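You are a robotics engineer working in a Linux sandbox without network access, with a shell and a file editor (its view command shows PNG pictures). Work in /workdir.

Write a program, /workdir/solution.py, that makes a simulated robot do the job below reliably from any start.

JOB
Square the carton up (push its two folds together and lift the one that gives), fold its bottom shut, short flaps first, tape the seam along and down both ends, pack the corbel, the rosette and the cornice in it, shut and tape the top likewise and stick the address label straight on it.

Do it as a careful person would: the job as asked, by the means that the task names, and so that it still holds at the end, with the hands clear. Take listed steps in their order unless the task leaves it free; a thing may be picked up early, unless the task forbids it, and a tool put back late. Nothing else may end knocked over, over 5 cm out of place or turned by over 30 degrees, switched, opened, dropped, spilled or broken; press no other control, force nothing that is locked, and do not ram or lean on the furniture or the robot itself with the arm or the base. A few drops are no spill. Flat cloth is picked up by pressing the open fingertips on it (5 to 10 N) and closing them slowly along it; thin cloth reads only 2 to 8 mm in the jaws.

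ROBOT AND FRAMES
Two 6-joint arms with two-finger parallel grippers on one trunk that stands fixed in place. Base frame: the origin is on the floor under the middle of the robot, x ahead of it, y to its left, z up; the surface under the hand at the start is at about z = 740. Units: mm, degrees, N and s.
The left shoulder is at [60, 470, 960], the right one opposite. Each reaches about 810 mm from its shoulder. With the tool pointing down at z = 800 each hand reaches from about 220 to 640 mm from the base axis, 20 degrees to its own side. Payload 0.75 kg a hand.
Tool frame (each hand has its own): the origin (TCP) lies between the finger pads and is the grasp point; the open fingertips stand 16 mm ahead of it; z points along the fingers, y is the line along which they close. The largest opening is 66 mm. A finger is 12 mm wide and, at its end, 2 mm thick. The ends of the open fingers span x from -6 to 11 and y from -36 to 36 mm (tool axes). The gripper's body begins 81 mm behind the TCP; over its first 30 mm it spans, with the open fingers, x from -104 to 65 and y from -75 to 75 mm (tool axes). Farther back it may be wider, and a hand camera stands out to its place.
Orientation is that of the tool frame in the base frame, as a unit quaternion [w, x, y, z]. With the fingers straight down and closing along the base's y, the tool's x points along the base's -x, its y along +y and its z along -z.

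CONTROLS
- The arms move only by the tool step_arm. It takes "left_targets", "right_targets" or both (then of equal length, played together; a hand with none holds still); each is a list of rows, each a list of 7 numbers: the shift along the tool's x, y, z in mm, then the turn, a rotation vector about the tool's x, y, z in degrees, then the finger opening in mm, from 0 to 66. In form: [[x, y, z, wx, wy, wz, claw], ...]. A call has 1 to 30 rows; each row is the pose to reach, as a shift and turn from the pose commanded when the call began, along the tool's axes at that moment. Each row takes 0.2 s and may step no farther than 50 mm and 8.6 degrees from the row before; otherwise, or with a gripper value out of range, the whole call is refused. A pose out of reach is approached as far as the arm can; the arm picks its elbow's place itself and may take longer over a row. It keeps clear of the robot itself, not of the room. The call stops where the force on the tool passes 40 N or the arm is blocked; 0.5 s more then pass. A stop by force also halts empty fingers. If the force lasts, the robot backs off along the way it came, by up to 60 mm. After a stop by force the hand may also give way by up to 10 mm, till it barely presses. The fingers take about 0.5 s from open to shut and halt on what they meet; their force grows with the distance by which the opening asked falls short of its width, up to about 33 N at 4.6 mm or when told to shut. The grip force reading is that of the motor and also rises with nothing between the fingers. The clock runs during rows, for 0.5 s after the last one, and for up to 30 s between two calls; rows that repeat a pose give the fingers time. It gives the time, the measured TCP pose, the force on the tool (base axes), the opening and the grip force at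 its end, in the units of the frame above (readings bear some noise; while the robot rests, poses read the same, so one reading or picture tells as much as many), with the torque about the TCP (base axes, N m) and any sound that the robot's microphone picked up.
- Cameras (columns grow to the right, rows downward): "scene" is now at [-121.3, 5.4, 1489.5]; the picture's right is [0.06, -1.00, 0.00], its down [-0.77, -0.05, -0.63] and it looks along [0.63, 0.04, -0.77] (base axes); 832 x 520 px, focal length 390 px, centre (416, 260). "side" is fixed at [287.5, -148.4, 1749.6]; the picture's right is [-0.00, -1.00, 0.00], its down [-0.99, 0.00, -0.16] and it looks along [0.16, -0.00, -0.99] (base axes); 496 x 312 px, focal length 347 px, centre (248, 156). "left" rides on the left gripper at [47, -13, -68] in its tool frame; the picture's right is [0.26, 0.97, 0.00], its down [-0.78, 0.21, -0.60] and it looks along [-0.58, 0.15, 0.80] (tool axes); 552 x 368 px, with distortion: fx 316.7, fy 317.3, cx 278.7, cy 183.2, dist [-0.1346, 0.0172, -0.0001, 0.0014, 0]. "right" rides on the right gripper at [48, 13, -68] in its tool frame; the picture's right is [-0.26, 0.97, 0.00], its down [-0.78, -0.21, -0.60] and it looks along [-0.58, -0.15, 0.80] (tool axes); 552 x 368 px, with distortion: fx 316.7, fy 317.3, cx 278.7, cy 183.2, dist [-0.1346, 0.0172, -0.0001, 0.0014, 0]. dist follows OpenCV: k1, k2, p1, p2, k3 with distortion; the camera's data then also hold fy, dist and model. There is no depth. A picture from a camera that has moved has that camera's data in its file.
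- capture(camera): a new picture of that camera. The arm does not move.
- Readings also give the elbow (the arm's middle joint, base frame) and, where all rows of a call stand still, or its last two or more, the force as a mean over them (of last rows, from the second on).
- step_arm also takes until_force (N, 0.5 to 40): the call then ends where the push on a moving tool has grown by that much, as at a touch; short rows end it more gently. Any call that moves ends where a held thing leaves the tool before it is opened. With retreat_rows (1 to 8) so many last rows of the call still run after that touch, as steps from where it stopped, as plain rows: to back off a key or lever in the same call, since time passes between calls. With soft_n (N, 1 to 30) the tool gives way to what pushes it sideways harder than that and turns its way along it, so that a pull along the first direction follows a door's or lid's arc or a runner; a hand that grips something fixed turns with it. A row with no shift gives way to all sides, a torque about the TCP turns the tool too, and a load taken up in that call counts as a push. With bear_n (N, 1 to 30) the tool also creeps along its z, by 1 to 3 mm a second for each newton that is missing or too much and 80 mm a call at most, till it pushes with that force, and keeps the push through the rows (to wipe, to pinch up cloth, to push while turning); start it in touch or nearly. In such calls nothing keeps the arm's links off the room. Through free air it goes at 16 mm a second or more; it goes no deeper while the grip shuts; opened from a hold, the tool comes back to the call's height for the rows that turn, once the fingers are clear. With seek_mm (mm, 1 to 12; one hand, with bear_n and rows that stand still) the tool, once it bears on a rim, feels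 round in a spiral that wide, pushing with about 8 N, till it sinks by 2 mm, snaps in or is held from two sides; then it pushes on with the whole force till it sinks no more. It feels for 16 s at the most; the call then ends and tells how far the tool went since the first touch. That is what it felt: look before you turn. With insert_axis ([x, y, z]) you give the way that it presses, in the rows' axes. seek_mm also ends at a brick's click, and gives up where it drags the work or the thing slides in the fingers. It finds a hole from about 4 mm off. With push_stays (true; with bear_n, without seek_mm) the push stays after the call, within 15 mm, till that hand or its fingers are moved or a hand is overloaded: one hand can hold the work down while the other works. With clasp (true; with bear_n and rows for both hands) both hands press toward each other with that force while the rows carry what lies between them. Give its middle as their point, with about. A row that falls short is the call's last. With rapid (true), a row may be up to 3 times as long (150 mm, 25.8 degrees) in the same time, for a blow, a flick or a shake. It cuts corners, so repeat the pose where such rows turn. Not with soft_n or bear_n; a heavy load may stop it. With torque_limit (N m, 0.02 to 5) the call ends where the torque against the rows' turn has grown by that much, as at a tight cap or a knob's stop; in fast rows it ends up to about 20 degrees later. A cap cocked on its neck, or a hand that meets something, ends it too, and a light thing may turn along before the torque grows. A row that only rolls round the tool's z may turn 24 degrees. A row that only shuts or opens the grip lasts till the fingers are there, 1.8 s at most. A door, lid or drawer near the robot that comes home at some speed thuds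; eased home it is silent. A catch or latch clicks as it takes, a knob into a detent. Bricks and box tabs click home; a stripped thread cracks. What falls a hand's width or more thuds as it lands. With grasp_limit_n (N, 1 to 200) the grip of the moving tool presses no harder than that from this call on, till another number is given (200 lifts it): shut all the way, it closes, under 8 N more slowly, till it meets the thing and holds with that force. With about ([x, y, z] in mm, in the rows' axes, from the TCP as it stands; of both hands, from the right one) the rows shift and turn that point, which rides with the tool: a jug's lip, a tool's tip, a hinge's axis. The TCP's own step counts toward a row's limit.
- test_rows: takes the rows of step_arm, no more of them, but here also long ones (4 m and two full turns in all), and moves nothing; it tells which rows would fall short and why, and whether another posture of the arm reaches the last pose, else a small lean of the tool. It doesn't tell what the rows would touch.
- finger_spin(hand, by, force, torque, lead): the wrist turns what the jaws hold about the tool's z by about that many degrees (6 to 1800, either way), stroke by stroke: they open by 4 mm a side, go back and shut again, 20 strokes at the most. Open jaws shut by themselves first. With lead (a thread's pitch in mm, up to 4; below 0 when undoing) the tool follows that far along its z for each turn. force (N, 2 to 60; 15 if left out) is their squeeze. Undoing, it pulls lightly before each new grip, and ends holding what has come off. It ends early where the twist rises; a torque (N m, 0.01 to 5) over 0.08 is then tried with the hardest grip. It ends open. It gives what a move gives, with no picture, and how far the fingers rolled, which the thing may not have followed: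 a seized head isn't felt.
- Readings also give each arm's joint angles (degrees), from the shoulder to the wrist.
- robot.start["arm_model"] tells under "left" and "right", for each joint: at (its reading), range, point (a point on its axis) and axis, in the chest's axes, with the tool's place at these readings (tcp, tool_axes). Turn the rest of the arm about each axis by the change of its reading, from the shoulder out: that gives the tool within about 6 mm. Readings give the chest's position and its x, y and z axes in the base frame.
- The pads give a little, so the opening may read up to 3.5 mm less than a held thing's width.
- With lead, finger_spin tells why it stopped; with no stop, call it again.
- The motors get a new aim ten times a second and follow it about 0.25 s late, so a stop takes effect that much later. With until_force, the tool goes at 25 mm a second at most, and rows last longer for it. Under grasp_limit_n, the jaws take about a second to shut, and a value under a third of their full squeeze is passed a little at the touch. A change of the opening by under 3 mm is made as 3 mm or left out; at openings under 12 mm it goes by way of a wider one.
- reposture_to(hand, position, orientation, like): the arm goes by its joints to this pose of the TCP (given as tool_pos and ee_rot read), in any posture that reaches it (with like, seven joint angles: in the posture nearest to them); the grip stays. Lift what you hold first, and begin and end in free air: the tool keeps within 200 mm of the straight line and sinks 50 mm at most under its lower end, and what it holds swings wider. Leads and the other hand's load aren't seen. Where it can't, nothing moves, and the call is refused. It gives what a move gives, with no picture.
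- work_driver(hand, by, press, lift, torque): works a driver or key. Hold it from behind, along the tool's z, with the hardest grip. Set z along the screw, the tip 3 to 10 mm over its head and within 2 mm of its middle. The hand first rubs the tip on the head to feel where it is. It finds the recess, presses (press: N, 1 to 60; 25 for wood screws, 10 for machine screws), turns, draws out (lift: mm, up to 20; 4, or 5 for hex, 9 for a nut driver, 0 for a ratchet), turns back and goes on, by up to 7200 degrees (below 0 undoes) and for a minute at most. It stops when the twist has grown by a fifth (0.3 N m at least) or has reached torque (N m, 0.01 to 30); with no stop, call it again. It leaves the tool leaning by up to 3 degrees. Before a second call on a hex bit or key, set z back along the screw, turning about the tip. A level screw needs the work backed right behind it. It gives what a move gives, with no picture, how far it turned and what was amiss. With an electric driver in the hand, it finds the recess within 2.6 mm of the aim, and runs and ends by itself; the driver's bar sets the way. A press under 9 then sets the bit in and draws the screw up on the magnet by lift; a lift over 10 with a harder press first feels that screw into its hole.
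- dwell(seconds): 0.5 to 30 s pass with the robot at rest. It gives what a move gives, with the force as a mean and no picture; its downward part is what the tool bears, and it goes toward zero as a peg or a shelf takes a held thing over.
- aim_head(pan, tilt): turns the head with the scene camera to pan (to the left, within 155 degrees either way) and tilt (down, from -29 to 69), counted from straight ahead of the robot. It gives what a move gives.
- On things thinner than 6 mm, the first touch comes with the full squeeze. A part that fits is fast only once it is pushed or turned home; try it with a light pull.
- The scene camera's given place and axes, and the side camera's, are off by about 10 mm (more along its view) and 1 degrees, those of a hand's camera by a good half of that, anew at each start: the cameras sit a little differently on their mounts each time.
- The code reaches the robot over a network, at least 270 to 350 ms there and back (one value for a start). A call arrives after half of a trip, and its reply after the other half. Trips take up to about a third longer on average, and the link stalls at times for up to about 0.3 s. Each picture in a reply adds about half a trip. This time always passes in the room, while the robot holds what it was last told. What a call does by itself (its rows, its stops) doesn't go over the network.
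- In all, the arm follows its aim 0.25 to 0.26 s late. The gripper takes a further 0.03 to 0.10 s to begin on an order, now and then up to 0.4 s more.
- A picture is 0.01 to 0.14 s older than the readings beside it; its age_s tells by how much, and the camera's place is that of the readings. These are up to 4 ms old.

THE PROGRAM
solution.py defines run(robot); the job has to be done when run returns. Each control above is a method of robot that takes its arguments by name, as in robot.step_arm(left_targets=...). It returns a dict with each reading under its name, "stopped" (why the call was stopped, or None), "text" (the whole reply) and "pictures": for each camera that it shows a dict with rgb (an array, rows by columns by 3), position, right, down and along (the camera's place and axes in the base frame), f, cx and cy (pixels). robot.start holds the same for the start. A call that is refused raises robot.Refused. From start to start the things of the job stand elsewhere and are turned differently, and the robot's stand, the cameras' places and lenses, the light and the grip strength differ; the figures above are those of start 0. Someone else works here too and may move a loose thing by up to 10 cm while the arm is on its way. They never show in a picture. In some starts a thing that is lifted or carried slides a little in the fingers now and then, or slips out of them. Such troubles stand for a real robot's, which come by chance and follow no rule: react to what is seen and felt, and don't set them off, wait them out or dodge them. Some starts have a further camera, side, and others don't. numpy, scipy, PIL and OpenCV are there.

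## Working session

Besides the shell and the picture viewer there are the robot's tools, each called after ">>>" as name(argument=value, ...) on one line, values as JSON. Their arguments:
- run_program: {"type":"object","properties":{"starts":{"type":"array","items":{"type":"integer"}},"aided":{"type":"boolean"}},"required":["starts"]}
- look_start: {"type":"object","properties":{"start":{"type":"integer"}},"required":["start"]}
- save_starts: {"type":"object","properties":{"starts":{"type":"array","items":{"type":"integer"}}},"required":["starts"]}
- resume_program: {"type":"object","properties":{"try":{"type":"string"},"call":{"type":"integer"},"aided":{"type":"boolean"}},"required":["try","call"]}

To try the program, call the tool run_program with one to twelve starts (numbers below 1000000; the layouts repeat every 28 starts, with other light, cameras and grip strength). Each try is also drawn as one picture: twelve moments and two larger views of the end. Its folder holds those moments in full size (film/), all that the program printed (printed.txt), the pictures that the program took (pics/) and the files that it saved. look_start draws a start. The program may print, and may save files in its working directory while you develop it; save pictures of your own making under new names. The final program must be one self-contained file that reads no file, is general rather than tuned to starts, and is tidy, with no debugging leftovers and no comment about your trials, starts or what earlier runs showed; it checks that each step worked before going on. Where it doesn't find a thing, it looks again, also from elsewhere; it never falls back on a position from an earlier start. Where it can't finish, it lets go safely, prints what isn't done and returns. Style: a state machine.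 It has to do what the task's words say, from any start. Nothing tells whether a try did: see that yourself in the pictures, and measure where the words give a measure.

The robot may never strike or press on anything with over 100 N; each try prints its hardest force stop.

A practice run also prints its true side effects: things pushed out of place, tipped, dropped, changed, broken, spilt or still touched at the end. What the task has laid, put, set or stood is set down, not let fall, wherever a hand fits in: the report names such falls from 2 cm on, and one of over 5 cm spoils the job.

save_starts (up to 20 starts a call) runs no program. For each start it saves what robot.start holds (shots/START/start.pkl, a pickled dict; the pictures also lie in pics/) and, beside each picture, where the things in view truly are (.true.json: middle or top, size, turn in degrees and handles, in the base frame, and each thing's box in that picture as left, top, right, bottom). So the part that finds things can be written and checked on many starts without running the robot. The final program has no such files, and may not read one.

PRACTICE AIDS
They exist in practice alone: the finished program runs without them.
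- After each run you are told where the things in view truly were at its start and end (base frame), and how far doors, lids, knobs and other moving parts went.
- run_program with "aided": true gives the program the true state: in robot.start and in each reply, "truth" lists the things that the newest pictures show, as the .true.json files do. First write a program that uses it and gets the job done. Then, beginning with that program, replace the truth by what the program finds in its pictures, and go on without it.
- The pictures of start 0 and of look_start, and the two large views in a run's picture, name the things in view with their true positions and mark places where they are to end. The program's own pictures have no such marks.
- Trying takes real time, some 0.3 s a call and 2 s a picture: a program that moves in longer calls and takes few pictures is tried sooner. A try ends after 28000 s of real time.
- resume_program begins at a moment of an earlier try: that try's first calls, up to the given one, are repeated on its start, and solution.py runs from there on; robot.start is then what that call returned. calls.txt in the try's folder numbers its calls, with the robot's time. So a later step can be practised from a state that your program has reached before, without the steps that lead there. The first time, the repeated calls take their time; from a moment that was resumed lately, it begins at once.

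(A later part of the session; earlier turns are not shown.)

```bash
cd /workdir; cat src/job.py
```

```text
REST = {"left": tip((330, 400, 1030), aim(-10, 10)), "right": tip((330, -490, 1030), aim(0, 10))}
HEIGHT = {"carton": TABLE, "gun": TABLE + 29, "cornice": TABLE, "rosette": TABLE, "corbel": TABLE, "label": TABLE + 75}
SLOT = {"corbel": (0, -130), "rosette": (55, 0), "cornice": (0, 115)}
WIDTH = {"corbel": 42.0, "rosette": 52.0, "cornice": 44.0}
SHIFTS = {"corbel": (0, -14, 14, -26), "rosette": (0, -8, -14), "cornice": (0, -18, 18, -34)}
# For packing each piece: the grasp's shift and lean, the fingertips' place along the carton and under its rim, their tilt.
PACKING = {"corbel": (24, 14, 48, -60, 14), "rosette": (21, 12, -3, -70, 0), "cornice": (37, 26, -3, -63, 0)}
LYING = pose(np.zeros(3), np.c_[-EY, EZ, -EX])
CAMERA_STAND = pose(vec(30, 0, -85))
GUN_DROOP, GUN_HEEL = 42, vec(13, 0, -29)
GUN_GRASP, GUN_HOLD = pose(vec(-192, 32, 1)), pose(vec(-195, 32, -3), from_rotvec(vec(1, -47, -3)) @ aim(180))


class Grasp:
    """A way to take a piece by its long sides: from which end, how far along it, and how askew, leant and tilted."""

    def __init__(self, hand, end, shift, askew, lean, tilt):
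        self.hand, self.end, self.shift, self.askew, self.lean, self.tilt = hand, end, shift, askew, lean, tilt
        self.height = 6.0 + 32 * abs(cs(tilt)[1]) + 0.04 * lean
        self.cost = abs(askew) / 2.5 + abs(lean - 12) / 7 + abs(tilt) / 1.2 + abs(shift) / 9

    def on(self, place):
        s, n = self.shift * vec(*cs(self.end))
        return Frame(place).tip(s, n, self.height, self.end + self.askew, self.lean, 0, self.tilt)

    def holding(self, foot, heading):
        """The tool's pose with the piece standing level at foot, the fingers leaning toward heading."""
        return Frame(placed(*foot, heading)).tip(self.shift, 0, self.height, 0, self.lean)


def over_deck(arm, T):
    """A pose raised as far as the robot keeps its fingers from its own deck."""
    return raised(T, max(0.0, DECK + 8 - tip_of(arm.as_read(T))[2])) if T[0, 3] < 190 else T


class Job:
    """The state machine: each state does a step, checks it and names the next state."""

    def __init__(self, robot):
        self.rig = Rig(robot)
        self.eyes = Eyes(self.rig)
        self.ways = Ways(self.rig, self.eyes)
        self.left, self.right = self.rig.left, self.rig.right
        self.state, self.failures, self.packed = "survey", {}, []
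        self.gun_home = self.gun_hold = self.label_grasp = None

    def step(self):
        try:
            self.state = getattr(self, self.state)()
        except Trouble as trouble:
            self.failures[self.state] = self.failures.get(self.state, 0) + 1
            raise

    # Looking

    def rest(self, *hands):
        for hand in hands or SIDE:
            if gap(self.rig.arms[hand].want, REST[hand])[0] > 30:
                self.ways.transit(hand, REST[hand], grip=66, within=8)

    def view_from(self, hand, point, back=190.0, height=950.0):
        """Holds a hand's camera where it overlooks a point."""
        heading = bearing(hand, point)
        radius = np.clip(np.hypot(*(point - shoulder(hand))[:2]) - back, 230, 470)
        self.ways.transit(hand, tip((*(shoulder(hand)[:2] + radius * vec(*cs(heading))), height), aim(heading, 14)), grip=66, within=8)

    def vantages(self):
        """Takes one picture of the table after another, from ever other places."""
        self.rest()
        for pan, tilt in ((-8, 53), (-25, 48), (10, 48)):
            self.rig.robot.aim_head(pan=pan, tilt=tilt)
            yield self.eyes.glance("scene")
        self.rig.robot.aim_head(pan=-8, tilt=53)
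        for hand, point in (("right", (560, -450)), ("right", (480, -150)), ("left", (520, 0)), ("left", (300, 0))):
            self.view_from(hand, vec(*point, TABLE), 260, 1000)
            yield self.eyes.glance(hand)
            self.rest()

    def find(self, *names):
        missing = list(names)
        for name in names:
            self.eyes.forget(name)
        for _ in self.vantages():
            missing = [name for name in missing if not (self.eyes.search(name, HEIGHT[name])
                                                        or name in ITEMS and self.eyes.search(name, DECK))]
            if not missing:
                return
        raise Trouble("cannot find the " + ", the ".join(missing))

    def survey(self):
        for hand in SIDE:
            if not self.eyes.calibrate(hand, Camera(self.rig.robot.start["pictures"][hand])):
                self.rest(hand)
                self.eyes.calibrate(hand, self.rig.look(hand))
        self.find(*SOUGHT)
        for hand in SIDE:
            self.view_from(hand, self.eyes.places["carton"][:3, 3])
            if "carton" not in self.eyes.look(hand, *SOUGHT):
                raise Trouble("the carton is not where it was seen")
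            self.rest(hand)
        self.eyes.look("scene", *SOUGHT)
        self.gun_home = Frame(self.eyes.places["gun"]).T
        self.ways.edge = Chart(self.eyes.view, TABLE, [ROBOT_DECK]).near_edge()
        self.ways.back = max([self.ways.edge + 465] + [self.eyes.places[name][0, 3] + 70 for name in ITEMS])
        return "clear_table"

    # Handling the pieces

    def choose_grasp(self, name, place, hands, shifts, leans, usable):
        grasps = [Grasp(*g) for g in itertools.product(hands, range(0, 360, 90 if name == "rosette" else 180), shifts,
                                                       (0, -7, 7, -14, 14), leans, (0, -6, 6))]
        table, *others = self.ways.obstacles(None, name)
        near, close = [[s for s in others if clearance(place[None, None, :3, 3], [s]) < d] for d in (280, 80)]
        strained = None
        for grasp in sorted(grasps, key=lambda g: g.cost):
            hand, T = grasp.hand, grasp.on(place)
            arm, poses = self.rig.arms[hand], [T, T @ CAMERA_STAND, T @ pose(-40 * EZ)]
            if clearance(apply(T, OPEN_FINGERS)[None], close) > 5 and all(at_ease(arm, P, 3.5) for P in poses[:2]) \
                    and self.ways.room(hand, [T], 66, [table], False) > 12 and self.ways.room(hand, poses, 66, near).min() > 5 \
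                    and usable(grasp):
                if all(at_ease(arm, P) for P in poses[:2]):
                    return grasp
                strained = strained or grasp
        return strained

    def sight(self, hand, name, stand):
        """Brings a hand to the pose that stand gives for a thing's place, and makes sure of that place from there."""
        for _ in range(3):
            self.ways.transit(hand, stand(self.eyes.places[name]), grip=66, within=4)
            if not self.eyes.look(hand, name):
                break
            if gap(self.rig.arms[hand].at, stand(self.eyes.places[name]))[0] < 25:
                return True
        self.find(name)
        return False

    def take(self, name, grasp):
        """Picks a piece up; False if it turns out to be elsewhere."""
        rig, hand, arm = self.rig, grasp.hand, self.rig.arms[grasp.hand]
        if not self.sight(hand, name, lambda place: grasp.on(place) @ CAMERA_STAND):
            return False
        rig.go(**{hand: grasp.on(self.eyes.places[name]) @ pose(vec(5, 0, -48))}, speed=100, within=3)
        self.eyes.look(hand, name)
        T = over_deck(arm, grasp.on(self.eyes.places[name]))
        rig.go(**{hand: T @ pose(-30 * EZ)}, speed=80, within=1)
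        stop = rig.move(**{hand: T}, speed=60, hold=1, may_stop=True) or (inv(arm.at) @ T)[2, 3] > 7
        if not stop:
            rig.settle(hand, within=3, rounds=2)
        if stop or not WIDTH[name] - 6 < rig.fingers(hand, 0) < WIDTH[name] + 8:
            rig.fingers(hand, 66)
            rig.move(**{hand: arm.want @ pose(-60 * EZ)}, speed=80)
            raise Trouble(f"the grip missed the {name}")
        hold = inv(grasp.holding(np.zeros(3), grasp.end))
        arm.cargo, arm.load = apply(hold, np.vstack([s.corners for s in ITEMS[name].solids])), 1.0
        self.eyes.forget(name)
        rig.go(**{hand: lifted(arm, arm.want, 45)}, speed=100, within=9)
        return True

    def put(self, hand, T):
        """Sets what a hand holds down at T, coming from above."""
        arm = self.rig.arms[hand]
        self.rig.go(**{hand: raised(T, 14)}, speed=90)
        self.rig.move(**{hand: over_deck(arm, T)}, speed=40, hold=1)
        arm.cargo, arm.load = np.zeros((0, 3)), 0.0
        self.rig.fingers(hand, 66)

    def parking(self, name, grasp):
        """The heading at which a hand can stand a piece in its slot on the deck; None if there is none."""
        hand = grasp.hand
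        solids = [s for other, T in self.eyes.places.items() if other in ITEMS and other != name and T[2, 3] > DECK - 20
                  for s in [block((-55, 55), (-26, 26), (0, 40)).moved(T)]]
        for askew in (0, 18, -18, 34, -34, 50, -50):
            T = grasp.holding(vec(*SLOT[name], DECK), askew - 90 * SIDE[hand])
            if at_ease(self.rig.arms[hand], T) and self.ways.room(hand, [T, T @ CAMERA_STAND], 66, solids).min() > 10:
                return askew - 90 * SIDE[hand]
        return None

    def park(self, name, grasp):
        hand, foot = grasp.hand, vec(*SLOT[name], DECK)
        self.eyes.relax(hand)
        heading = self.parking(name, grasp) or -120 * SIDE[hand]
        T = grasp.holding(foot, heading)
        self.ways.transit(hand, lifted(self.rig.arms[hand], T, 55), within=9)
        if self.rig.arms[hand].opening < WIDTH[name] - 8:
            raise Trouble(f"the {name} slipped out")
        self.put(hand, T)
        self.eyes.expect(name, placed(*foot, heading - grasp.end), lying(5, 4))
        self.rig.go(**{hand: [T @ pose(-50 * EZ), T @ CAMERA_STAND]}, speed=120, within=9)
        if not self.eyes.look(hand, name):
            self.find(name)

    def parking_grasp(self, name, place):
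        return self.choose_grasp(name, place, SIDE, SHIFTS[name], (2, 8, 14, 20, 26, 32, 38, 42, 46, 50),
                                 lambda grasp: self.parking(name, grasp))

    def pusher(self, name, place, direction, length):
        """A hand, and its pose beside a piece, from which the fingertips can push it that far in a direction."""
        way, solids = vec(*cs(direction), 0), self.ways.obstacles(None)
        for aside, lean, askew, hand in itertools.product((0, -13, 13), (26, 36, 44, 50), (0, 45, -45, 90, -90), SIDE):
            line = place[:3, 3] + aside * np.cross(EZ, way) + 12 * EZ - 100 * way
            start = placed(*(line + (nearest(ITEMS[name].at(place), line, way[None])[0] - 13) * way), direction)
            arm, T = self.rig.arms[hand], Frame(start).tip(0, 0, 2, askew, lean, 0, -askew / 4.5)
            poses = [T, raised(T, 55), shifted(T, (length + 13) * way)]
            if all(at_ease(arm, P, 3) for P in poses) and self.ways.room(hand, poses[:2], 0, solids).min() > 0:
                return hand, inv(place) @ T
        return None

    def shove(self, name):
        """Pushes a piece that no grasp fits along the table to where one does."""
        rig, place, solids = self.rig, self.eyes.places[name], self.ways.obstacles(None, name)
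        corners, choices = np.vstack([s.corners for s in ITEMS[name].at(place)]) + 4 * EZ, []
        for direction, length in itertools.product(range(70, 291, 20), (30, 60)):
            way = length * vec(*cs(direction), 0)
            room = clearance(np.array([corners + way * u for u in (0.5, 1)]), solids[1:]).min()
            pusher = room > 0 and corners[:, 0].mean() + way[0] > self.ways.edge + 45 and self.pusher(name, place, direction, length)
            if pusher:
                grasp = self.parking_grasp(name, shifted(place, way))
                choices.append((0.3 * min(room, 15) - (grasp.cost if grasp else 30 + 0.1 * way[0]), way, *pusher))
        if not choices:
            raise Trouble(f"the {name} is out of reach")
        _, way, hand, stand = max(choices, key=lambda choice: choice[0])
        if not self.sight(hand, name, lambda place: raised(place @ stand, 55)):
            return
        place = self.eyes.places[name]
        rig.go(**{hand: raised(place @ stand, 50)}, grips={hand: 0}, hold=2)
        rig.go(**{hand: place @ stand}, speed=60)
        end = shifted(place @ stand, way + 13 * unit(way))
        rig.move(**{hand: end}, speed=50, hold=1)
        rig.go(**{hand: [shifted(end, -12 * unit(way)), lifted(rig.arms[hand], end, 70)]}, speed=80, within=9)
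        self.eyes.expect(name, shifted(place, 0.85 * way), lying(14, 18))
        self.rest()
        if not self.eyes.look("scene", name):
            self.find(name)

    def clear_table(self):
        """Stands the pieces on the robot's deck, out of the carton's way."""
        waiting = [name for name in ITEMS if self.eyes.places[name][2, 3] < DECK - 20]
        if not waiting:
            return "lay_out"
        grasps = {name: self.parking_grasp(name, self.eyes.places[name]) for name in waiting}
        name = min(waiting, key=lambda name: grasps[name].cost if grasps[name] else 99)
        if grasps[name] is None:
            self.rest()
            self.shove(name)
        else:
            self.rest(self.rig.other(grasps[name].hand).hand)
            if self.take(name, grasps[name]):
                self.park(name, grasps[name])
        return "clear_table"

    # Squaring the carton up

    def lane(self):
        """How far to the left the carton has to be for the right hand to fit between it and the tape gun."""
        return np.clip(max(s.corners[:, 1].max() for s in GUN.at(self.eyes.places["gun"])) + 318, -125, -85)

    def lay_out(self):
        """Slides the flat carton, under the fingertips of both hands, to where there is room round it."""
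        rig, eyes = self.rig, self.eyes
        self.rest()
        if "carton" not in eyes.look("scene", "carton", "gun", "label"):
            self.find("carton")
        feeder, y = FEEDER.moved(eyes.places["label"]).corners, self.lane()
        x_right = min(440, feeder[:, 0].min() - 142) if feeder[:, 1].max() > y - 195 else 440
        x_left, start = max(x_right, 432), eyes.places["carton"]
        goal = placed(max((x_left + x_right) / 2, self.ways.edge + 90), y, TABLE, math.degrees((x_right - x_left) / 360))
        if gap(start, goal)[0] < 18 and gap(start, goal)[1] < 6:
            return "square_up"
        middle = placed(min(start[0, 3], goal[0, 3]), y, TABLE, heading_of(goal))
        places = [start] + dense([start, middle, goal], 12, 2)
        spots = {"left": vec(0, 140, 9), "right": vec(0, -110, 10.5)}
        paths = {hand: [easiest(rig.arms[hand], apply(T, spots[hand])) for T in places] for hand in SIDE}
        for hand in SIDE:
            self.ways.transit(hand, paths[hand][0] @ pose(-20 * EZ), grip=30)
        rig.bear(paths, 6)
        rig.move(raised(self.left.want, 60), raised(self.right.want, 60))
        eyes.expect("carton", goal, lying(15, 5))
        return "lay_out"

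    def square_up(self):
        """Pushes the two folds together, lifts the right one till it gives, and carries it up over its wall."""
        rig, left, right = self.rig, self.left, self.right
        stands = {"left": lambda place, n, z: Frame(place).tip(0, 183 + n, z, -90, 38, -90),
                  "right": lambda place, n, z: Frame(place).tip(0, -183.5 - n, 3 + z, 90, 40)}
        places = {}
        for hand, stand in stands.items():
            if not self.sight(hand, "carton", lambda place: stand(place, 35, 60)):
                return "lay_out"
            places[hand] = self.eyes.places["carton"]
        rig.go(*[stands[hand](places[hand], 10, 14) for hand in SIDE], grips={"left": 0, "right": 50}, speed=80)
        for hand in SIDE:
            rig.touch(hand, stands[hand](places[hand], 10, 3), (0, 0, -2), 15)
        across = Frame(places["left"]).vector(0, 1, 0)
        left.push, right.push = -4 * across - 3 * EZ, 4 * across - EZ
        rig.move(shifted(left.want, -4 * across), shifted(right.want, 16 * across), speed=25, hold=2, may_stop=True)
        anchor, fold, held = left.want, tip_of(right.at), right.want[:3, :3]
        span = np.linalg.norm(fold - tip_of(left.at))
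        for angle, force in ((0, 6), (4, 6), (8, 6), (12, 7), (12, 10), (12, 13), (13, 16), (14, 19), (15, 22)):
            c, s = cs(angle)
            right.push = force * (c * across - s * EZ)
            left.push = -right.push - 3 * EZ
            rig.move(anchor, tip(fold + 2 * across + span * ((1 - c) * across + s * EZ) - 2 * EZ, held), speed=40, hold=2,
                     may_stop=True)
            if np.linalg.norm(tip_of(right.at) - tip_of(left.at)) < span - 9:
                break
        else:
            raise Trouble("the fold does not give")
        hinge = fold + 150 * across - 4 * EZ
        for angle in (45, 60, 75, 87):
            c, s = cs(angle)
            right.push = 5 * unit((210 + 150 * c) * across - 150 * s * EZ)
            left.push = -right.push * (1, 1, 0) - 2 * EZ
            rig.move(anchor, tip(hinge + 150 * (s * EZ - c * across), held), speed=40)
        right.push, left.push = 3 * across - 12 * EZ, np.zeros(3)
        rig.move(anchor, right.want, hold=2)
        place = Frame(places["left"]).T
        place[:2, 3] = (tip_of(left.at) - 108 * across)[:2]
        rig.move(left=[shifted(anchor, 25 * across + 25 * EZ), shifted(anchor, 50 * across + 110 * EZ)], speed=70)
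        self.eyes.expect("carton", raised(place, 76.5) @ LYING, lying(4, 2), carton(UPRIGHT, UPRIGHT, 1))
        if not self.eyes.look("scene", "carton"):
            raise Trouble("the carton has not opened")
        return "wedge"

    def wedge(self):
        """Folds the first short bottom flap part way in, so that the carton cannot fall flat again."""
        rig, place = self.rig, self.eyes.places["carton"]

        def finger(angle, off):
            d, z = swing(angle, 55, off)
            return tip(apply(place, (d - 106.5, 10, 44 + z)), aim(angle / 7 - 25, 72))
        fold = [finger(angle, 3) for angle in range(0, 91, 15)]
        self.ways.transit("left", raised(finger(0, 45), 50), grip=0)
        rig.go(finger(0, 25))
        self.eyes.glance("left")
        rig.move(fold, speed=60, hold=1)
        rig.move(fold[-2:1:-1] + [finger(20, 30), raised(finger(0, 45), 60)], speed=90)
        self.right.push = np.zeros(3)
        away = Frame(place).vector(1, 0, 0)
        rig.move(right=[shifted(self.right.want, 40 * away + 20 * EZ), shifted(self.right.want, 90 * away + 90 * EZ)], speed=60)
        self.eyes.expect("carton", shifted(place, 8 * away), lying(6, 3), carton((40, 0, 0, 0), UPRIGHT, 7))
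        self.rest("left")
        if not self.eyes.look("scene", "carton"):
            raise Trouble("the carton has not stayed open")
        return "stand_up"

    def stand(self):
        """The place where the carton stands upside down to have its short flaps creased."""
        x = max(378, self.ways.edge + 62)
        return placed(x, -85 - 1.8 * (x - 378), TABLE + 124, -65)

    def bench(self, height):
        """The place to shut and tape the carton, swung round the left shoulder as far as the table's edge requires."""
        root = pose(shoulder("left"))
        for angle in range(15):
            place = root @ placed(0, 0, 0, angle) @ inv(root) @ placed(378, -125, TABLE + height, -41)
            if place[0, 3] > self.ways.edge + 85:
                break
        return place

    def stand_up(self):
        """Pinches the wall that lies on top at its bottom flap and stands the carton on its other end."""
        rig, right = self.rig, self.right

        def pinch(place, back=0.0):
            lean = 90 - min(18.0, 0.25 * back)
            return tip(apply(place, (9, 75.5 + 0.12 * max(back - 80, 0), 36 + back)), aim(heading_of(place) + 90, lean, -90))
        self.ways.transit("right", pinch(self.eyes.places["carton"], 120), grip=66, within=4)
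        self.eyes.align("right", "carton")
        place, goal = self.eyes.places["carton"], self.stand()
        rig.go(right=pinch(place, 105), speed=80)
        rig.go(right=[pinch(place, back) for back in (75, 50, 25, 0)], speed=80, grips={"right": 50})
        rig.fingers("right", 0)
        start, end = tip_of(right.want), apply(goal, (9, 75.5, 36))
        h0, h1 = heading_of(place) + 90, heading_of(goal) + 90
        path = [tip(start + (end - start) * u + (70 * math.sin(math.pi * u) ** 0.6 + 15 * u) * EZ,
                    aim(h0 + (h1 - h0) * u, 90 * np.clip(1.125 - u / 0.8, 0, 1), -90)) for u in np.linspace(0, 0.999, 21)[1:]]
        right.load = 0.9
        rig.go(right=path, speed=100)
        rig.touch("right", tip(end + 3 * EZ, aim(h1, 0, -90)), (0, 0, -1.5))
        right.load = 0.0
        self.eyes.expect("carton", goal, lying(6, 3))
        if not self.eyes.look("scene", "carton"):
            raise Trouble("the carton does not stand")
        return "crease_first"
```

```bash
cd /workdir; cat src/job2.py
```

```text
    # Folding an end shut

    def rim(self):
        """Coordinates on the carton, from the level of its upper hinges."""
        return Frame(self.eyes.places["carton"], 48)

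    def see_carton(self, upper=None, lower=None, doubt=(3, 2)):
        """Makes sure that the carton stands about where it was left, and with its flaps as they are meant to be."""
        eyes = self.eyes
        if upper:
            eyes.shapes["carton"] = carton(upper, lower)
        eyes.loosen("carton", lying(*doubt, 0.1))
        if not eyes.look("scene", "carton"):
            raise Trouble("the carton is not as it should be")

    def swing_carton(self, goal, by):
        """Lifts the carton a little by the wall that the right hand pinches, turns it and sets it down at goal."""
        rig, start = self.rig, Frame(self.eyes.places["carton"]).T
        hold, by = inv(start) @ self.right.want, by + wrap(heading_of(goal) - heading_of(start), 180)
        path = [placed(*(start[:3, 3] + u * (goal - start)[:3, 3] * (1, 1, 0)), heading_of(start) + u * by) @ hold
                for u in np.linspace(0, 1, math.ceil(abs(by) / 7) + 2)]
        self.right.push = np.zeros(3)
        rig.go(right=[raised(T, 13) for T in path], speed=120, within=3)
        rig.touch("right", raised(path[-1], 2), (0, 0, -1.5))
        self.eyes.expect("carton", goal, lying(5, 3))

    def crease(self, n, squaring):
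        """Folds the near short flap in with the left hand and nips it against its wall, so that it stays shut."""
        rig, left, right = self.rig, self.left, self.right

        def straddle(inward, z):
            return self.rim().tip(inward - 105, n, z, 0, 15, 90)

        def folding(angle, radius, off):
            inward, z = swing(angle, radius, off)
            return straddle(inward - 34, z - 13)
        self.ways.transit("left", folding(0, 70, 45), grip=66, within=4)
        rig.go(folding(0, 50, 28))
        for angles in ((15, 30, 45), (60, 75, 90)):
            c, s = cs(angles[-1])
            left.push, right.push = 2.5 * self.rim().vector(c, 0, -s), self.rim().vector(-squaring, 0, 0)
            rig.move([folding(angle, 46, 3) for angle in angles], right.want, speed=60)
        left.push, right.push = -2 * EZ, np.zeros(3)
        rig.move(straddle(9, -35), right.want, speed=50)
        rig.fingers("left", 16)
        return [straddle(9, -35), straddle(9, 15), straddle(-50, 60), straddle(-75, 70)]

    def let_go(self, hand, way, opening=66):
        self.rig.arms[hand].push = np.zeros(3)
        self.rig.fingers(hand, opening)
        self.rig.move(**{hand: way}, speed=100)

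    def crease_first(self):
        self.let_go("left", self.crease(-25, 2))
        self.swing_carton(self.stand(), -180)
        self.see_carton((0, 90, 0, 0), UPRIGHT)
        return "crease_second"

    def crease_second(self):
        self.let_go("left", self.crease(15, 1))
        self.swing_carton(self.bench(124), 0)
        self.see_carton((90, 90, 0, 0), UPRIGHT)
        return "fold_bottom"

    def fold_far_flap(self):
        """Folds the farther long flap down with the left hand, and holds it."""
        rig, left = self.rig, self.left

        def folding(angle, radius, off):
            inward, z = swing(angle, radius, off)
            return self.rim().tip(-60, 75 - inward, z, 0, 32, 0, -15)
        self.ways.transit("left", folding(0, 95, 55), grip=0, within=4)
        self.eyes.align("left", "carton")
        rig.go(folding(0, 60, 30))
        force = 5.0
        for angles in ((0, 15), (30,), (45,), (60,), (75, 90)):
            c, s = cs(angles[-1])
            left.push = force * self.rim().vector(0, -c, -s)
            rig.move([folding(angle, 59 - angle / 15, 5) for angle in angles], speed=60)
            force = np.clip(force + 0.15 * self.rim().vector(0, 1, 0) @ (tip_of(left.at) - tip_of(left.want)), 4, 9)
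        left.push = -10 * EZ
        rig.move(left.want, hold=2)

    def fold_near_flap(self, rim):
        """Folds the nearer long flap down with the right hand; the left one then takes both flaps over."""
        rig, left, right = self.rig, self.left, self.right

        def folding(angle, radius, off):
            inward, z = swing(angle, radius, off)
            return rim.tip(60, inward - 50, z, -90, 0, -90)
        rig.move(right=folding(0, 52, 12), speed=80)
        for angles in ((15, 30), (45, 60), (75, 90)):
            c, s = cs(angles[-1])
            right.push = 2.8 * rim.vector(0, c, -s)
            rig.move(right=[folding(angle, 50, 3) for angle in angles], speed=60)
        right.push = -8 * EZ
        rig.move(right=right.want, hold=2)
        left.push = np.zeros(3)
        rig.move(self.rim().tip(-60, 15, 18, 0, 32), speed=60)
        rig.go(self.rim().tip(-60, 0, 15, 0, 32), grips={"left": 56})
        rig.press("left", self.rim().tip(-60, 0, 5, 0, 32), 10)
        right.push = np.zeros(3)
        rig.go(right=shifted(right.want, rim.vector(30, 0, 60)), within=9)

    def fold_bottom(self):
        self.fold_far_flap()
        rim = self.rim()
        rim.T = shifted(rim.T, rim.vector(0, apply(inv(rim.T), tip_of(self.right.at))[1] + 76.5, 0))
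        self.let_go("right", rim.tip(40, -76, 50, -90, 0, -90), 50)
        self.fold_near_flap(rim)
        self.eyes.shapes["carton"] = carton(SHUT, UPRIGHT)
        self.rest("right")
        self.see_carton(doubt=(5, 3))
        return "tape_bottom"

    # Taping

    def gun_arc(self, home):
        """The tool's poses as it tips the lying gun up about its roller: first pivoting in the fingers, then with them."""
        def poses(askew):
            place = home @ placed(*GUN_GRASP[:3, 3], askew) @ pose(-GUN_GRASP[:3, 3])
            for angle in (0, 8, 16, 25, 34, GUN_DROOP, 52, 61, 70):
                held = min(angle, GUN_DROOP)
                x, y, z = [(GUN_HEEL + turn(EY, a) @ (GUN_GRASP[:3, 3] - GUN_HEEL))[k] for k, a in enumerate((held, held, angle))]
                yield place @ pose(vec(x, y, z + 0.15 * (angle - held)), turn(EY, angle - held) @ aim(180))
        for askew in sorted(range(-18, 19, 2), key=abs):
            path = list(poses(askew))
            read = [self.right.as_read(T) for T in [raised(path[0], 110)] + path]
            if follow("right", read, posture("right", read[0]))[0] > 2.5:
                return path
        raise Trouble("the tape gun is out of reach")

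    def take_gun(self):
        """Picks the gun up by its handle, so that it hangs from the fingers at the angle for taping."""
        rig, right, eyes = self.rig, self.right, self.eyes
        if not any(self.sight("right", "gun", lambda place: raised(self.gun_arc(Frame(place).T)[0], 110)) for _ in range(3)):
            raise Trouble("the tape gun does not stay put")
        path = self.gun_arc(Frame(eyes.places["gun"]).T)
        rig.go(right=raised(path[0], 35), speed=100, grips={"right": 56})
        rig.go(right=path[0], speed=80, within=3)
        if not 17 < rig.fingers("right", 0, grasp_limit_n=16) < 30:
            raise Trouble("the grip missed the tape gun")
        eyes.forget("gun")
        right.load = 1.5
        rig.move(right=path[1:6], speed=80, hold=1)
        rig.fingers("right", 0, grasp_limit_n=200)
        self.gun_hold, right.load, right.cargo = GUN_HOLD, 3.0, apply(inv(GUN_HOLD), np.vstack([s.corners for s in GUN.solids]))
        rig.move(right=path[6:] + [raised(path[-1], 40)], speed=100)

    def hold_gun(self, place):
        self.gun_hold = inv(place) @ self.right.at
        self.right.point = inv(self.gun_hold)[:3, 3]

    def see_gun(self, doubt, sure, *sources):
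        """Whether the gun shows in the right hand; it is then known better how it sits there.

        The roller's place is taken as known along the direction sure.
        """
        eyes, right = self.eyes, self.right
        place, sure = right.at @ inv(self.gun_hold), np.r_[sure, 0, 0, 0]
        spread = lever(place[:3, 3] - right.at[:3, 3]) @ along(right.at[:3, :3]) @ np.diag(doubt * vec(1, 0.7, 1, 1.2, 1.4, 1.2))
        P = spread @ spread.T
        eyes.expect("gun", place, P - np.outer(P @ sure, P @ sure) / (sure @ P @ sure + 2))
        seen = [name for source in sources for name in eyes.look(source, "carton", "gun")]
        self.hold_gun(eyes.places.pop("gun"))
        return "gun" in seen

    def tape(self):
        """Rolls the tape up the far end, along the seam and down the near end, and tears it off."""
        rig, left, right, lag = self.rig, self.left, self.right, np.zeros(3)

        def gun(s, z, pitch):
            """The roller at a point over the seam; the gun is canted so that pressing keeps it against the hand."""
            c, k = cs(pitch)
            axes = np.c_[(k, 0, -c), (c, 0, k), (0, -1, 0)] @ turn(EY, np.interp(pitch, (-30, 20, 60), (0, 2, 4)))
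            return self.rim().T @ pose(vec(s, 0, 3 + z) - lag, axes) @ self.gun_hold

        def roller():
            return apply(inv(self.rim().T) @ right.at, right.point) - 3 * EZ

        def roll(push, *stations, **options):
            right.push, rig.sounds = self.rim().vector(*push), []
            rig.move(right=[gun(*station) for station in stations], **options)
            return rig.sounds

        def correct(shift):
            self.hold_gun(shifted(right.at @ inv(self.gun_hold), self.rim().vector(*shift)))

        def feel(push, station):
            """Bears on a face, which tells by how much the gun gives in the fingers."""
            roll(push, station, speed=40, hold=2)
            way = vec(1, 0, -0.5) if push[0] < 0 else unit(push)
            correct(way * np.clip((vec(station[0], 0, station[1]) - roller()) @ push / (way @ push), -20, 20))
            lag[1] = np.clip(lag[1] + 0.5 * roller()[1], -15, 15)

        def steer(sure):
            """Looks how far the roller is beside the seam."""
            before = roller()
            self.see_gun(2.5, self.rim().vector(*sure), "scene", "left")
            correct((before - roller()) * (1, 0, 1))

        def lay(push, start, end):
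            """Rolls along a face; where that pays no tape out, again and harder."""
            for more in (1.0, 1.25, 1.5):
                feel(more * vec(*push), start)
                if "rip" in roll(more * vec(*push), start, end, speed=40):
                    return
            raise Trouble("the tape does not stick")

        def over_edge(push, stations):
            """Rolls on till the face ends and the roller gives way to the push."""
            for station in stations:
                roll(push, station, speed=40, hold=1)
                if (roller() - vec(station[0], 0, station[1])) @ unit(push) > (15 if push[0] else 8):
                    return station
            raise Trouble("the roller does not come over the edge")
        self.take_gun()
        self.ways.transit("right", gun(150, 22, -28), within=3)
        if not self.see_gun(4, np.zeros(3), "scene", "left"):
            raise Trouble("the tape gun is not in the hand")
        rig.go(right=gun(140, -27, -30))
        feel((-3.5, 0, 0), (121, -30, -30))
        steer(EX)
        lay((-5.5, 0, 0), (121, -30, -30), (121, -6, -30))
        height = over_edge((-5.5, 0, 0), [(121, z, -32) for z in range(7, 41, 7)])[1]
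        roll((0, 0, 0), (92, height, -28), speed=180)
        roll((0, 0, 0), (92, 20, 0), speed=100)
        feel((0, 0, -3.5), (90, 11, 0))
        steer(EZ)
        lay((0, 0, -5), (88, 11, 0), (40, 11, -6))
        left.push = np.zeros(3)
        rig.move(self.rim().tip(-60, 0, 28, 0, 32), speed=60)
        rig.go([self.rim().tip(-60, 50, 30, 0, 32), self.rim().tip(-55, 52, 30, -50, 55)], grips={"left": 0})
        rig.press("left", self.rim().tip(-55, 52, 13, -50, 55), 13)
        for start, end in itertools.pairwise([(40, 11, -6), (0, 11, 6), (-42, 11, 12), (-82, 11, 18)]):
            lay((0, 0, -5), start, end)
        feel((0, 0, -5), (-82, 11, 18))
        over_edge((0, 0, -5), [(s, 11, 20) for s in range(-98, -150, -9)])
        correct((-121 - roller()[0], 0, 0))
        lag[:] = 0
        roll((0, 0, 0), (-128, 0, 25), (-132, 0, 55), (-132, -20, 62), speed=70)
        rig.settle("right", within=4, rounds=2)
        steer(EX)
        roll((0, 0, 0), (-130, -20, 62), speed=70)
        feel((3.5, 0, 0), (-121, -20, 62))
        lay((5.5, 0, 0), (-121, -20, 62), (-121, -42, 62))
        roll((5.5, 0, 0), (-121, -54, 62), speed=40, hold=1)
        if roller()[2] > -35:
            raise Trouble("the roller has not come down the end")
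        roll((0, 0, 0), (-135, -55, 55), (-170, 10, 20), (-140, 90, 0), speed=60)
        left.push, right.point = np.zeros(3), np.zeros(3)
        rig.move([raised(left.want, 15), shifted(left.want, self.rim().vector(-30, 90, 70))], speed=100)
        self.rest("left")
        self.put_gun_back()

    def put_gun_back(self):
        rig, right = self.rig, self.right
        self.eyes.relax("right")
        path = self.gun_arc(self.gun_home)[::-1]
        self.ways.transit("right", raised(path[0], 40), within=4)
        rig.move(right=path[:4], speed=100)
        right.load, right.cargo = 1.5, np.zeros((0, 3))
        rig.move(right=path[4:], speed=60, hold=1, grasp_limit_n=16)
        right.load = 0.0
        rig.fingers("right", 56, grasp_limit_n=200)
        rig.go(right=raised(right.want, 110), grips={"right": 66}, within=9)
        self.eyes.expect("gun", self.gun_home, lying(8, 6))
        if not self.eyes.look("right", "gun"):
            self.find("gun")

    def tape_bottom(self):
        self.tape()
        self.rest()
        self.see_carton(doubt=(8, 4))
        return "turn_over"

    # Turning the carton over

    def turn_over(self):
        """Clasps the carton by its ends, brings it square to the robot and turns it over between the hands."""
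        rig, left, right = self.rig, self.left, self.right

        def clasp(middle, heading, lean, roll=0.0, half=108.0):
            ends, half = Frame(placed(*middle, heading)), half + 5 * cs(lean)[0]
            return ends.tip(-half, 0, 0, 0, lean, roll), ends.tip(half, 0, 0, 180, lean, -roll)

        def carry(force, *stations, **options):
            way = vec(*cs(stations[-1][1]), 0)
            left.push, right.push = force * way, -force * way
            rig.move(*zip(*[clasp(*station) for station in stations]), **options)

        def stands():
            return self.rim().point(0, 0, -51), self.rim().heading
        for hand, T in zip(SIDE, clasp(stands()[0] + 90 * EZ, stands()[1], 35, 0, 175)):
            self.ways.transit(hand, T, grip=66, within=4)
            self.eyes.align(hand, "carton")
        (start, heading), goal = stands(), vec(max(395, self.ways.edge + 85), self.lane(), TABLE + 121)
        rig.go(*clasp(start, heading, 35, 0, 125))
        carry(5, (start, heading, 35), speed=30)
        for part in np.split(np.linspace(0, 1, 13)[1:], 3):
            carry(5, *[(start + (goal - start) * u, heading + (-90 - heading) * u, 35) for u in part], speed=60)
        carry(0, (goal, -90, 35, 0, 125))
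        self.eyes.expect("carton", placed(*goal[:2], TABLE + 124, -90), lying(14, 4))
        self.see_carton()
        start, heading = stands()
        rig.go(*zip(*[clasp(start + 30 * EZ, heading, lean, roll, 140) for lean, roll in
                      ((50, 0), (70, 0), (70, -45), (70, -90), (70, -135), (70, -180))]))
        rig.go(*clasp(start, heading, 70, -180, 123))
        carry(8, (start, heading, 70, -180), speed=30)
        top, low = vec(*goal[:2], 925), vec(*goal[:2], TABLE + 53)
        carry(8, (start + 30 * EZ, heading, 70, -180), (top, -90, 90, -180), speed=80)
        carry(8, *[(top, -90, 90, roll) for roll in range(-170, 1, 10)], speed=130)
        carry(8, (top, -90, 70), (low + 15 * EZ, -90, 70), speed=80)
        carry(8, (low, -90, 70), speed=30)
        carry(0, (low + 5 * EZ, -90, 70, 0, 126), speed=60)
        rig.go(*clasp(low + 150 * EZ, -90, 60, 0, 160), within=9)
        self.eyes.expect("carton", placed(*low[:2], TABLE + 51, -90), lying(10, 4), carton(UPRIGHT, SHUT))
        self.see_carton()
        return "to_bench"
```

```bash
cd /workdir; cat src/job3.py src/rig.py
```

```text
    # Packing

    def pinch_wall(self):
        """Takes the nearer long wall and its upright flap between the right fingers."""
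        rig = self.rig
        self.ways.transit("right", self.rim().tip(0, -76.5, 115), grip=66, within=4)
        self.eyes.align("right", "carton")
        rig.go(right=self.rim().tip(0, -76.5, 85), speed=80, within=4)
        rig.go(right=self.rim().tip(0, -76.5, -10), speed=80, grips={"right": 50}, within=3)
        rig.fingers("right", 0)

    def to_bench(self):
        self.rest("left")
        self.pinch_wall()
        self.swing_carton(self.bench(51), 0)
        self.let_go("right", self.rim().tip(0, -76.5, 110), 50)
        self.see_carton()
        return "pack"

    def pack(self):
        """Takes the next piece and sets it down in the carton, the hand leaning so that it fits between the flaps."""
        rig, right = self.rig, self.right
        if len(self.packed) == len(ITEMS):
            return "fold_top"
        name = list(ITEMS)[len(self.packed)]
        shift, lean, s, z, tilt = PACKING[name]
        grasp = self.choose_grasp(name, self.eyes.places[name], ["right"], (shift,), (lean,), lambda grasp: not grasp.tilt)
        if grasp is None:
            raise Trouble(f"the {name} is out of reach")
        if not self.take(name, grasp):
            return "pack"

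        def stowing(height, short=0):
            return self.rim().tip(s - short, 46, z + height, 90, 26, 0, -tilt)
        self.ways.transit("right", stowing(190, 10), within=4)
        self.see_carton()
        rig.go(right=stowing(110, 10), speed=100, within=3)
        rig.go(right=stowing(14, 10), speed=80, within=4)
        if right.opening < WIDTH[name] - 8:
            raise Trouble(f"the {name} slipped out")
        rig.move(right=stowing(10), speed=40)
        rig.touch("right", stowing(4), -1.5 * EZ, 9)
        right.cargo, right.load = np.zeros((0, 3)), 0.0
        self.let_go("right", [stowing(40, 4), stowing(180, 10)], WIDTH[name] + 11)
        self.packed.append(name)
        return "pack"

    # Shutting the top

    def hold_far_end(self, retreat):
        """Folds the far short flap in with the right hand, which leans so as to hold it clear of the long flaps."""
        rig, left, right = self.rig, self.left, self.right

        def folding(angle, radius, off):
            inward, z = swing(angle, radius, off)
            return self.rim().tip(107 - inward, -15, z - 4, 172, 26 + angle / 4)
        self.ways.transit("right", folding(0, 100, 25), grip=0, within=4)
        rig.go(right=folding(0, 56, 22), speed=80)
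        for angles in ((0, 15, 30), (45, 60), (75, 90, 96)):
            c, s = cs(min(angles[-1], 90))
            left.push, right.push = self.rim().vector(5 * c, 0, 0), 4.5 * self.rim().vector(-c, 0, -s)
            rig.move(left.want, [folding(angle, 52 - angle / 10, 7) for angle in angles], speed=60)
        self.let_go("left", retreat)
        self.see_carton((95, 95, 0, 0), SHUT, (5, 3))

    def fold_top(self):
        self.pinch_wall()
        retreat = self.crease(0, 1)
        self.let_go("right", self.rim().tip(0, -76.5, 110), 50)
        self.hold_far_end(retreat)
        self.fold_far_flap()
        self.let_go("right", [self.right.want @ pose(-25 * EZ), self.rim().tip(125, -20, 100, 168, 30)], 0)
        self.see_carton((95, 95, 90, 0), SHUT, (5, 3))
        self.ways.transit("right", self.rim().tip(60, -75, 110, -90, 0, -90), grip=50, within=4)
        self.rig.go(right=self.rim().tip(60, -72, 60, -90, 0, -90), speed=80)
        self.fold_near_flap(self.rim())
        self.rest("right")
        self.see_carton(SHUT, SHUT, (5, 3))
        return "tape_top"

    def tape_top(self):
        self.tape()
        self.rest()
        self.see_carton(doubt=(8, 4))
        return "take_label"

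    # Labelling

    def label_pinch(self, place, slope, back=0.0, up=0.0):
        """The tool's pose with the label's near end between the fingertips, which slope down along it."""
        askew, roll = self.label_grasp
        return place @ placed(0, 0, 0, 90) @ tip((-43 - back, 0, up), turn(EY, slope) @ aim(askew, 90, roll))

    def label_place(self):
        return self.rim().T @ placed(0, -32, 3, -90)

    def take_label(self):
        """Pinches the end of the label that stands out of the feeder and peels it off."""
        rig, right, eyes = self.rig, self.right, self.eyes
        solids = self.ways.obstacles(None, "label")

        def worth(choice):
            slope, *self.label_grasp = choice
            poses = [self.label_pinch(eyes.places["label"], slope, back, 0.3 * back) for back in (0, 25, 50)]
            easy = sum(at_ease(right, T) for T in poses + [self.label_pinch(self.label_place(), 26)])
            return 30 * easy + min(self.ways.room("right", poses, 40, solids).min(), 22) - 0.3 * slope - 0.2 * abs(choice[1])
        slope, *self.label_grasp = max(itertools.product((20, 28, 36), (0, -8, -16, 12), (-90, 90)), key=worth)
        if not self.sight("right", "label", lambda place: self.label_pinch(place, slope, 50, 55)):
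            return "take_label"
        rig.go(right=self.label_pinch(eyes.places["label"], slope, 32, 20), speed=80)
        eyes.look("right", "label")
        place = eyes.places["label"]
        rig.go(right=self.label_pinch(place, slope, 20, 9), speed=60, grips={"right": 36})
        rig.go(right=self.label_pinch(place, slope, 0, 3), speed=50)
        rig.fingers("right", 0)
        rig.move(right=[self.label_pinch(place, slope, back, up) for back, up in ((8, 18), (50, 80), (65, 115))], speed=50)
        right.cargo = vec(0, 0, 16) + 100 * (right.want[:3, 2] - 0.2 * EZ) @ right.want[:3, :3] + [38 * EX, -38 * EX]
        return "stick_label"

    def stick_label(self):
        """Lays the label down from its far end, holds it there to free the fingers, and dabs it on all over."""
        rig, left, right = self.rig, self.left, self.right

        def laying(angle, up=0.0):
            c, s = cs(angle)
            return self.label_pinch(self.label_place(), 26, 100 * c - 100, 100 * s + up)
        self.see_carton()
        self.ways.transit("right", laying(38, 25), within=2)
        right.cargo = np.zeros((0, 3))
        rig.move(right=[laying(angle) for angle in (38, 30, 22, 14, 7, 4)], speed=40)
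        rig.fingers("right", 14)
        for s, z in ((10, 0), (20, 0), (30, 60)):
            rig.move(right=shifted(right.want, self.rim().vector(-s, 0, z)), speed=50)
        self.rest()
        return "dab_label"

    def dab_label(self):
        """Presses the label on, row by row."""
        rig, right, eyes = self.rig, self.right, self.eyes
        eyes.expect("label", self.label_place(), lying(8, 5, 1.5))
        if "label" not in eyes.look("scene", "carton", "label"):
            raise Trouble("the label does not lie on the carton")
        label = Frame(eyes.places["label"] @ placed(0, 0, 0, 90))
        self.ways.transit("right", label.tip(45, 0, 30, 0, 10), grip=44, within=3)
        for s in (45, 22, 0, -22, -45):
            rig.go(right=label.tip(s, 0, 14, 0, 10), within=3)
            rig.press("right", label.tip(s, 0, 1, 0, 10), 8)
            right.push = np.zeros(3)
            rig.move(right=label.tip(s, 0, 16, 0, 10), speed=80)
        self.rest()
        return "done"


SAG = vec(0.0, 1.8, 1.2, 2.5, 1.8, 0.0)
FRICTION = vec(0.12, 0.55, 0.55, 0.25, 0.3, 0.2)
STIFFNESS = np.radians(vec(75.0, 130.0, 160.0, 30.0, 60.0, 20.0))


class Trouble(Exception):
    """A step did not work."""


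class Arm:
    """One arm: where it is meant to be, what it was told, where it reads, and how its joints give."""

    def __init__(self, hand):
        self.hand = hand
        self.play, self.run, self.nudge = np.zeros(6), np.zeros(6), np.zeros(6)
        self.give = np.c_[SAG, FRICTION, np.zeros((6, 2))]
        self.doubt = np.array([np.diag([(0.3 * s) ** 2, (0.5 * f) ** 2, (0.4 * s) ** 2, 0.04])
                               for s, f in zip(SAG, FRICTION)])
        self.grip, self.load, self.push, self.point = 66.0, 0.0, np.zeros(3), np.zeros(3)
        self.bias, self.cargo = np.zeros(6), np.zeros((0, 3))
        self.reading = self.at = self.told = self.want = self.q = self.q_want = None
        self.force = self.moment = self.opening = self.squeeze = None

    def read(self, reply):
        h = self.hand
        self.reading = pose(reply[h + "_tool_pos"], from_quat(reply[h + "_ee_rot"]))
        self.at = nudged(self.reading, self.bias)
        self.q = np.delete(np.array(reply[h + "_joint angles"], float), 2)
        q = inverse(h, self.reading, self.q)
        if q is not None and np.abs(q - self.q).max() < 1.0:
            self.q = q
        self.force, self.moment = np.array(reply[h + "_ft_force"]), np.array(reply[h + "_moment"])
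        self.opening, self.squeeze = reply[h + "_opening"], reply[h + "_grasp_force"]

    def correct(self, bias):
        """Takes a new estimate of the twist from the read pose of the tool to its true one."""
        self.want, self.at, self.bias = nudged(self.as_read(self.want), bias), nudged(self.reading, bias), bias

    def as_read(self, T):
        return nudged(T, -self.bias)

    def rest_here(self, told=None):
        self.told, self.want, self.q_want = self.reading if told is None else told, self.at, self.q.copy()
        self.play[:] = self.run[:] = 0
        self.keep_order()
        self.doubt[:, 3, 3] += (FRICTION + 0.1) ** 2

    def terms(self, q):
        lever = -jacobian(self.hand, q)[2]
        return np.c_[lever, -self.play, lever * self.load, np.ones(6)]

    def lead(self, q):
        """By how much each joint's command has to differ from its angle."""
        return self.push @ jacobian(self.hand, q, self.point)[:3] / STIFFNESS - (self.terms(q) * self.give).sum(1)

    def keep_order(self, change=0.0):
        q = inverse(self.hand, self.told, self.q_want)
        if q is not None:
            self.nudge = np.clip(q + change - self.q_want - self.lead(self.q_want), -3, 3)

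    def check(self, path):
        q = self.q_want
        for T in path:
            q = inverse(self.hand, self.as_read(T), q)
            if margin(q) < 0:
                raise Trouble(f"the {self.hand} hand cannot reach {np.round(tip_of(T))}")

    def order(self, T):
        """The command that makes the soft joints come to rest at T."""
        q = inverse(self.hand, self.as_read(T), self.q_want)
        dq = q - self.q_want
        self.play = np.clip(self.play + dq / 0.2, -1, 1)
        self.run = np.where(dq * self.run >= 0, self.run + dq, dq)
        self.nudge *= math.exp(-np.abs(dq[:3]).max() / 1.5 - np.abs(dq[3:]).max() / 4.0)
        self.want, self.q_want = T, q
        return forward(self.hand, q + self.lead(q) + self.nudge)[0]

    def learn(self):
        """After a move through free air: a Kalman step on each joint's sag and friction."""
        q = inverse(self.hand, self.told, self.q)
        if q is None:
            return
        for j, x in enumerate(self.terms(self.q_want)):
            if abs(self.run[j]) > 1.0:
                P = self.doubt[j]
                P[3, 3] += 0.01
                gain = P @ x / (x @ P @ x + (0.03 if j < 3 else 0.1))
                self.give[j] += gain * np.clip(self.q[j] - q[j] - x @ self.give[j], -1.5, 1.5)
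                P -= np.outer(gain, x @ P)
        self.give[:, 1] = np.clip(self.give[:, 1], 0.3 * FRICTION, 2.5 * FRICTION)
        self.run[:] = 0
        self.keep_order()

    def trim(self):
        """Changes the command by the distance between the wanted and the read pose."""
        error = self.q_want - self.q
        error[np.abs(error) < 0.08] = 0
        play = np.where((error * self.play > 0.5 * np.abs(error)) | (error == 0), self.play, 0.7 * np.sign(error))
        change = 0.9 * error + self.give[:, 1] * (play - self.play)
        self.play = play
        self.keep_order(change)


class Rig:
    """Moves both arms along paths of base-frame poses."""

    def __init__(self, robot):
        self.robot = robot
        self.left, self.right = Arm("left"), Arm("right")
        self.arms = {"left": self.left, "right": self.right}
        self.clock, self.reply, self.sounds = 0.0, None, []
        self.read(robot.start)
        for arm in self.arms.values():
            arm.rest_here()

    def read(self, reply):
        for arm in self.arms.values():
            arm.read(reply)
        self.clock, self.reply = reply["clock"], reply
        self.sounds += [word for line in reply.get("text", "").splitlines() if line.startswith("heard:")
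                        for word in line[6:].replace(",", " ").split()]

    def other(self, hand):
        return self.right if hand == "left" else self.left

    def look(self, camera):
        return Camera(self.robot.capture(camera=camera)["pictures"][camera])

    def wait(self, seconds):
        self.read(self.robot.dwell(seconds=seconds))

    def move(self, left=None, right=None, speed=150.0, grips=None, hold=0, may_stop=False, **options):
        """Runs through the poses given for each hand (lists of equal length). If it may stop, it tells why it did."""
        paths = {h: [p] if isinstance(p, np.ndarray) else list(p)
                 for h, p in (("left", left), ("right", right)) if p is not None}
        for h, g in (grips or {}).items():
            self.arms[h].grip = g
        step, twist = min(speed * 0.2, 36.0), min(max(speed * 0.045, 2.0), 6.0)
        rows = {h: [] for h in paths}
        for k in range(max(len(p) for p in paths.values())):
            legs = {h: (p[min(k, len(p)) - 1] if k else self.arms[h].want, p[min(k, len(p) - 1)])
                    for h, p in paths.items()}
            n = max(1, math.ceil(max(max(d / step, a / twist) for d, a in (gap(*leg) for leg in legs.values()))))
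            for h, leg in legs.items():
                rows[h] += [blend(*leg, (i + 1) / n) for i in range(n)]
        for h in rows:
            self.arms[h].check(rows[h])
            rows[h] += rows[h][-1:] * hold
        count, hitches = len(next(iter(rows.values()))), 0
        while count:
            wants, done = {h: arm.want for h, arm in self.arms.items()}, math.ceil(count / math.ceil(count / 28))
            stop = self.send({h: r[:done] for h, r in rows.items()}, options)
            if stop and self.harmless(stop) and hitches < 2:
                done = int(np.argmin([sum(sum(gap(r[k], self.arms[h].at)) for h, r in rows.items()) for k in range(done)]))
                rows, hitches = {h: rows.get(h, [wants[h]] * count) for h in SIDE}, hitches + 1
            elif stop and may_stop:
                return stop
            elif stop:
                raise Trouble(f"a move was stopped ({stop.split(';')[0]})")
            rows, count = {h: r[done:] for h, r in rows.items()}, count - done
        return None

    def harmless(self, stop):
        """Whether a stop only tells of a row that fell short, or of a pinch that eased in a hand that carries nothing."""
        return stop == "out of reach" or "left the tool" in stop and not any(
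            arm.load for h, arm in self.arms.items() if h + " hand" in stop)

    def send(self, rows, options):
        orders = {h: [self.arms[h].order(T) for T in r] for h, r in rows.items()}
        jumps = [gap(self.arms[h].told, o[0]) for h, o in orders.items()]
        extra = math.ceil(max(max(d / 48.0, a / 8.3) for d, a in jumps)) - 1
        targets = {}
        for h, o in orders.items():
            arm = self.arms[h]
            o[:0] = [blend(arm.told, o[0], (i + 1) / (extra + 1)) for i in range(extra)]
            steps = [inv(arm.told) @ T for T in o]
            targets[h + "_targets"] = [[*D[:3, 3].tolist(), *rotvec(D[:3, :3]).tolist(), float(arm.grip)] for D in steps]
        self.read(self.robot.step_arm(**targets, **options))
        stop = self.reply["stopped"]
        for h, o in orders.items():
            arm = self.arms[h]
            if h + " hand out of reach" in self.reply["text"]:
                stop = stop or "out of reach"
                arm.rest_here(forward(h, arm.q + arm.lead(arm.q))[0])
            elif not self.reply["stopped"] and "bear_n" not in options:
                arm.told = o[-1]
            elif stop and "row's line" in self.reply["text"]:
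                line = [blend(A, B, s) for A, B in zip([arm.told] + o, o) for s in np.linspace(0, 1, 6)]
                arm.rest_here(min(line, key=lambda T: np.dot(gap(T, arm.reading), (1.0, 0.5))))
            else:
                arm.rest_here()
        if stop and "now the measured one" in self.reply["text"]:
            for arm in self.arms.values():
                arm.rest_here()
        return stop

    def settle(self, *hands, within=1.5, rounds=3):
        """Trims the commands till the hands read where they are meant to be."""
        for _ in range(rounds):
            off = [h for h in hands if np.dot(gap(self.arms[h].at, self.arms[h].want), (1.0, 1.0)) > within + 0.5]
            if not off:
                return
            for h in off:
                self.arms[h].trim()
            self.send({h: [self.arms[h].want] * 2 for h in off}, {})

    def go(self, left=None, right=None, within=1.5, **options):
        """A move through free air that ends where it is meant to."""
        self.move(left, right, **options)
        hands = [h for h, p in (("left", left), ("right", right)) if p is not None]
        for h in hands:
            self.arms[h].learn()
        self.settle(*hands, within=within)

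    def touch(self, hand, T, push, reach=12.0):
        """Goes to T and on along the push till the tool stops following; then it bears there with that push."""
        arm, way = self.arms[hand], unit(push)
        arm.push = np.asarray(push, float)
        for beyond in np.arange(0.0, reach + 0.1, 3.0):
            if self.move(**{hand: shifted(T, beyond * way)}, speed=40, hold=1, may_stop=True):
                return True
            lag = (arm.want[:3, 3] - arm.at[:3, 3]) @ way
            if lag > 1.5:
                play = arm.play.copy()
                arm.order(shifted(arm.want, -lag * way))
                arm.play = play
                self.move(**{hand: arm.want}, may_stop=True)
                return True
        return False

    def press(self, hand, T, force):
        """Feels for the surface under the fingertips at about T, and bears down on it."""
        arm = self.arms[hand]
        self.touch(hand, T, -6 * EZ)
        for push in (force, force - 3, force - 6):
            arm.push = -push * EZ
            if not self.move(**{hand: arm.want}, hold=1, may_stop=True):
                return

    def bear(self, paths, force):
        """Comes down on the first pose of each hand's path and presses on along the rest of it."""
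        self.move(**{h: [p[0] @ pose(-3 * EZ)] * 6 + p[1:] for h, p in paths.items()}, speed=50, may_stop=True, bear_n=force)

    def fingers(self, hand, opening, **options):
        self.arms[hand].grip = opening
        self.read(self.robot.step_arm(**{hand + "_targets": [[0.0] * 6 + [float(opening)]] * 2}, **options))
        stop, wants = self.reply["stopped"], (self.left.want, self.right.want)
        if stop and "now the measured one" in self.reply["text"]:
            for arm in self.arms.values():
                arm.rest_here()
            if self.harmless(stop):
                self.move(*wants, hold=1)
        return self.arms[hand].opening
```

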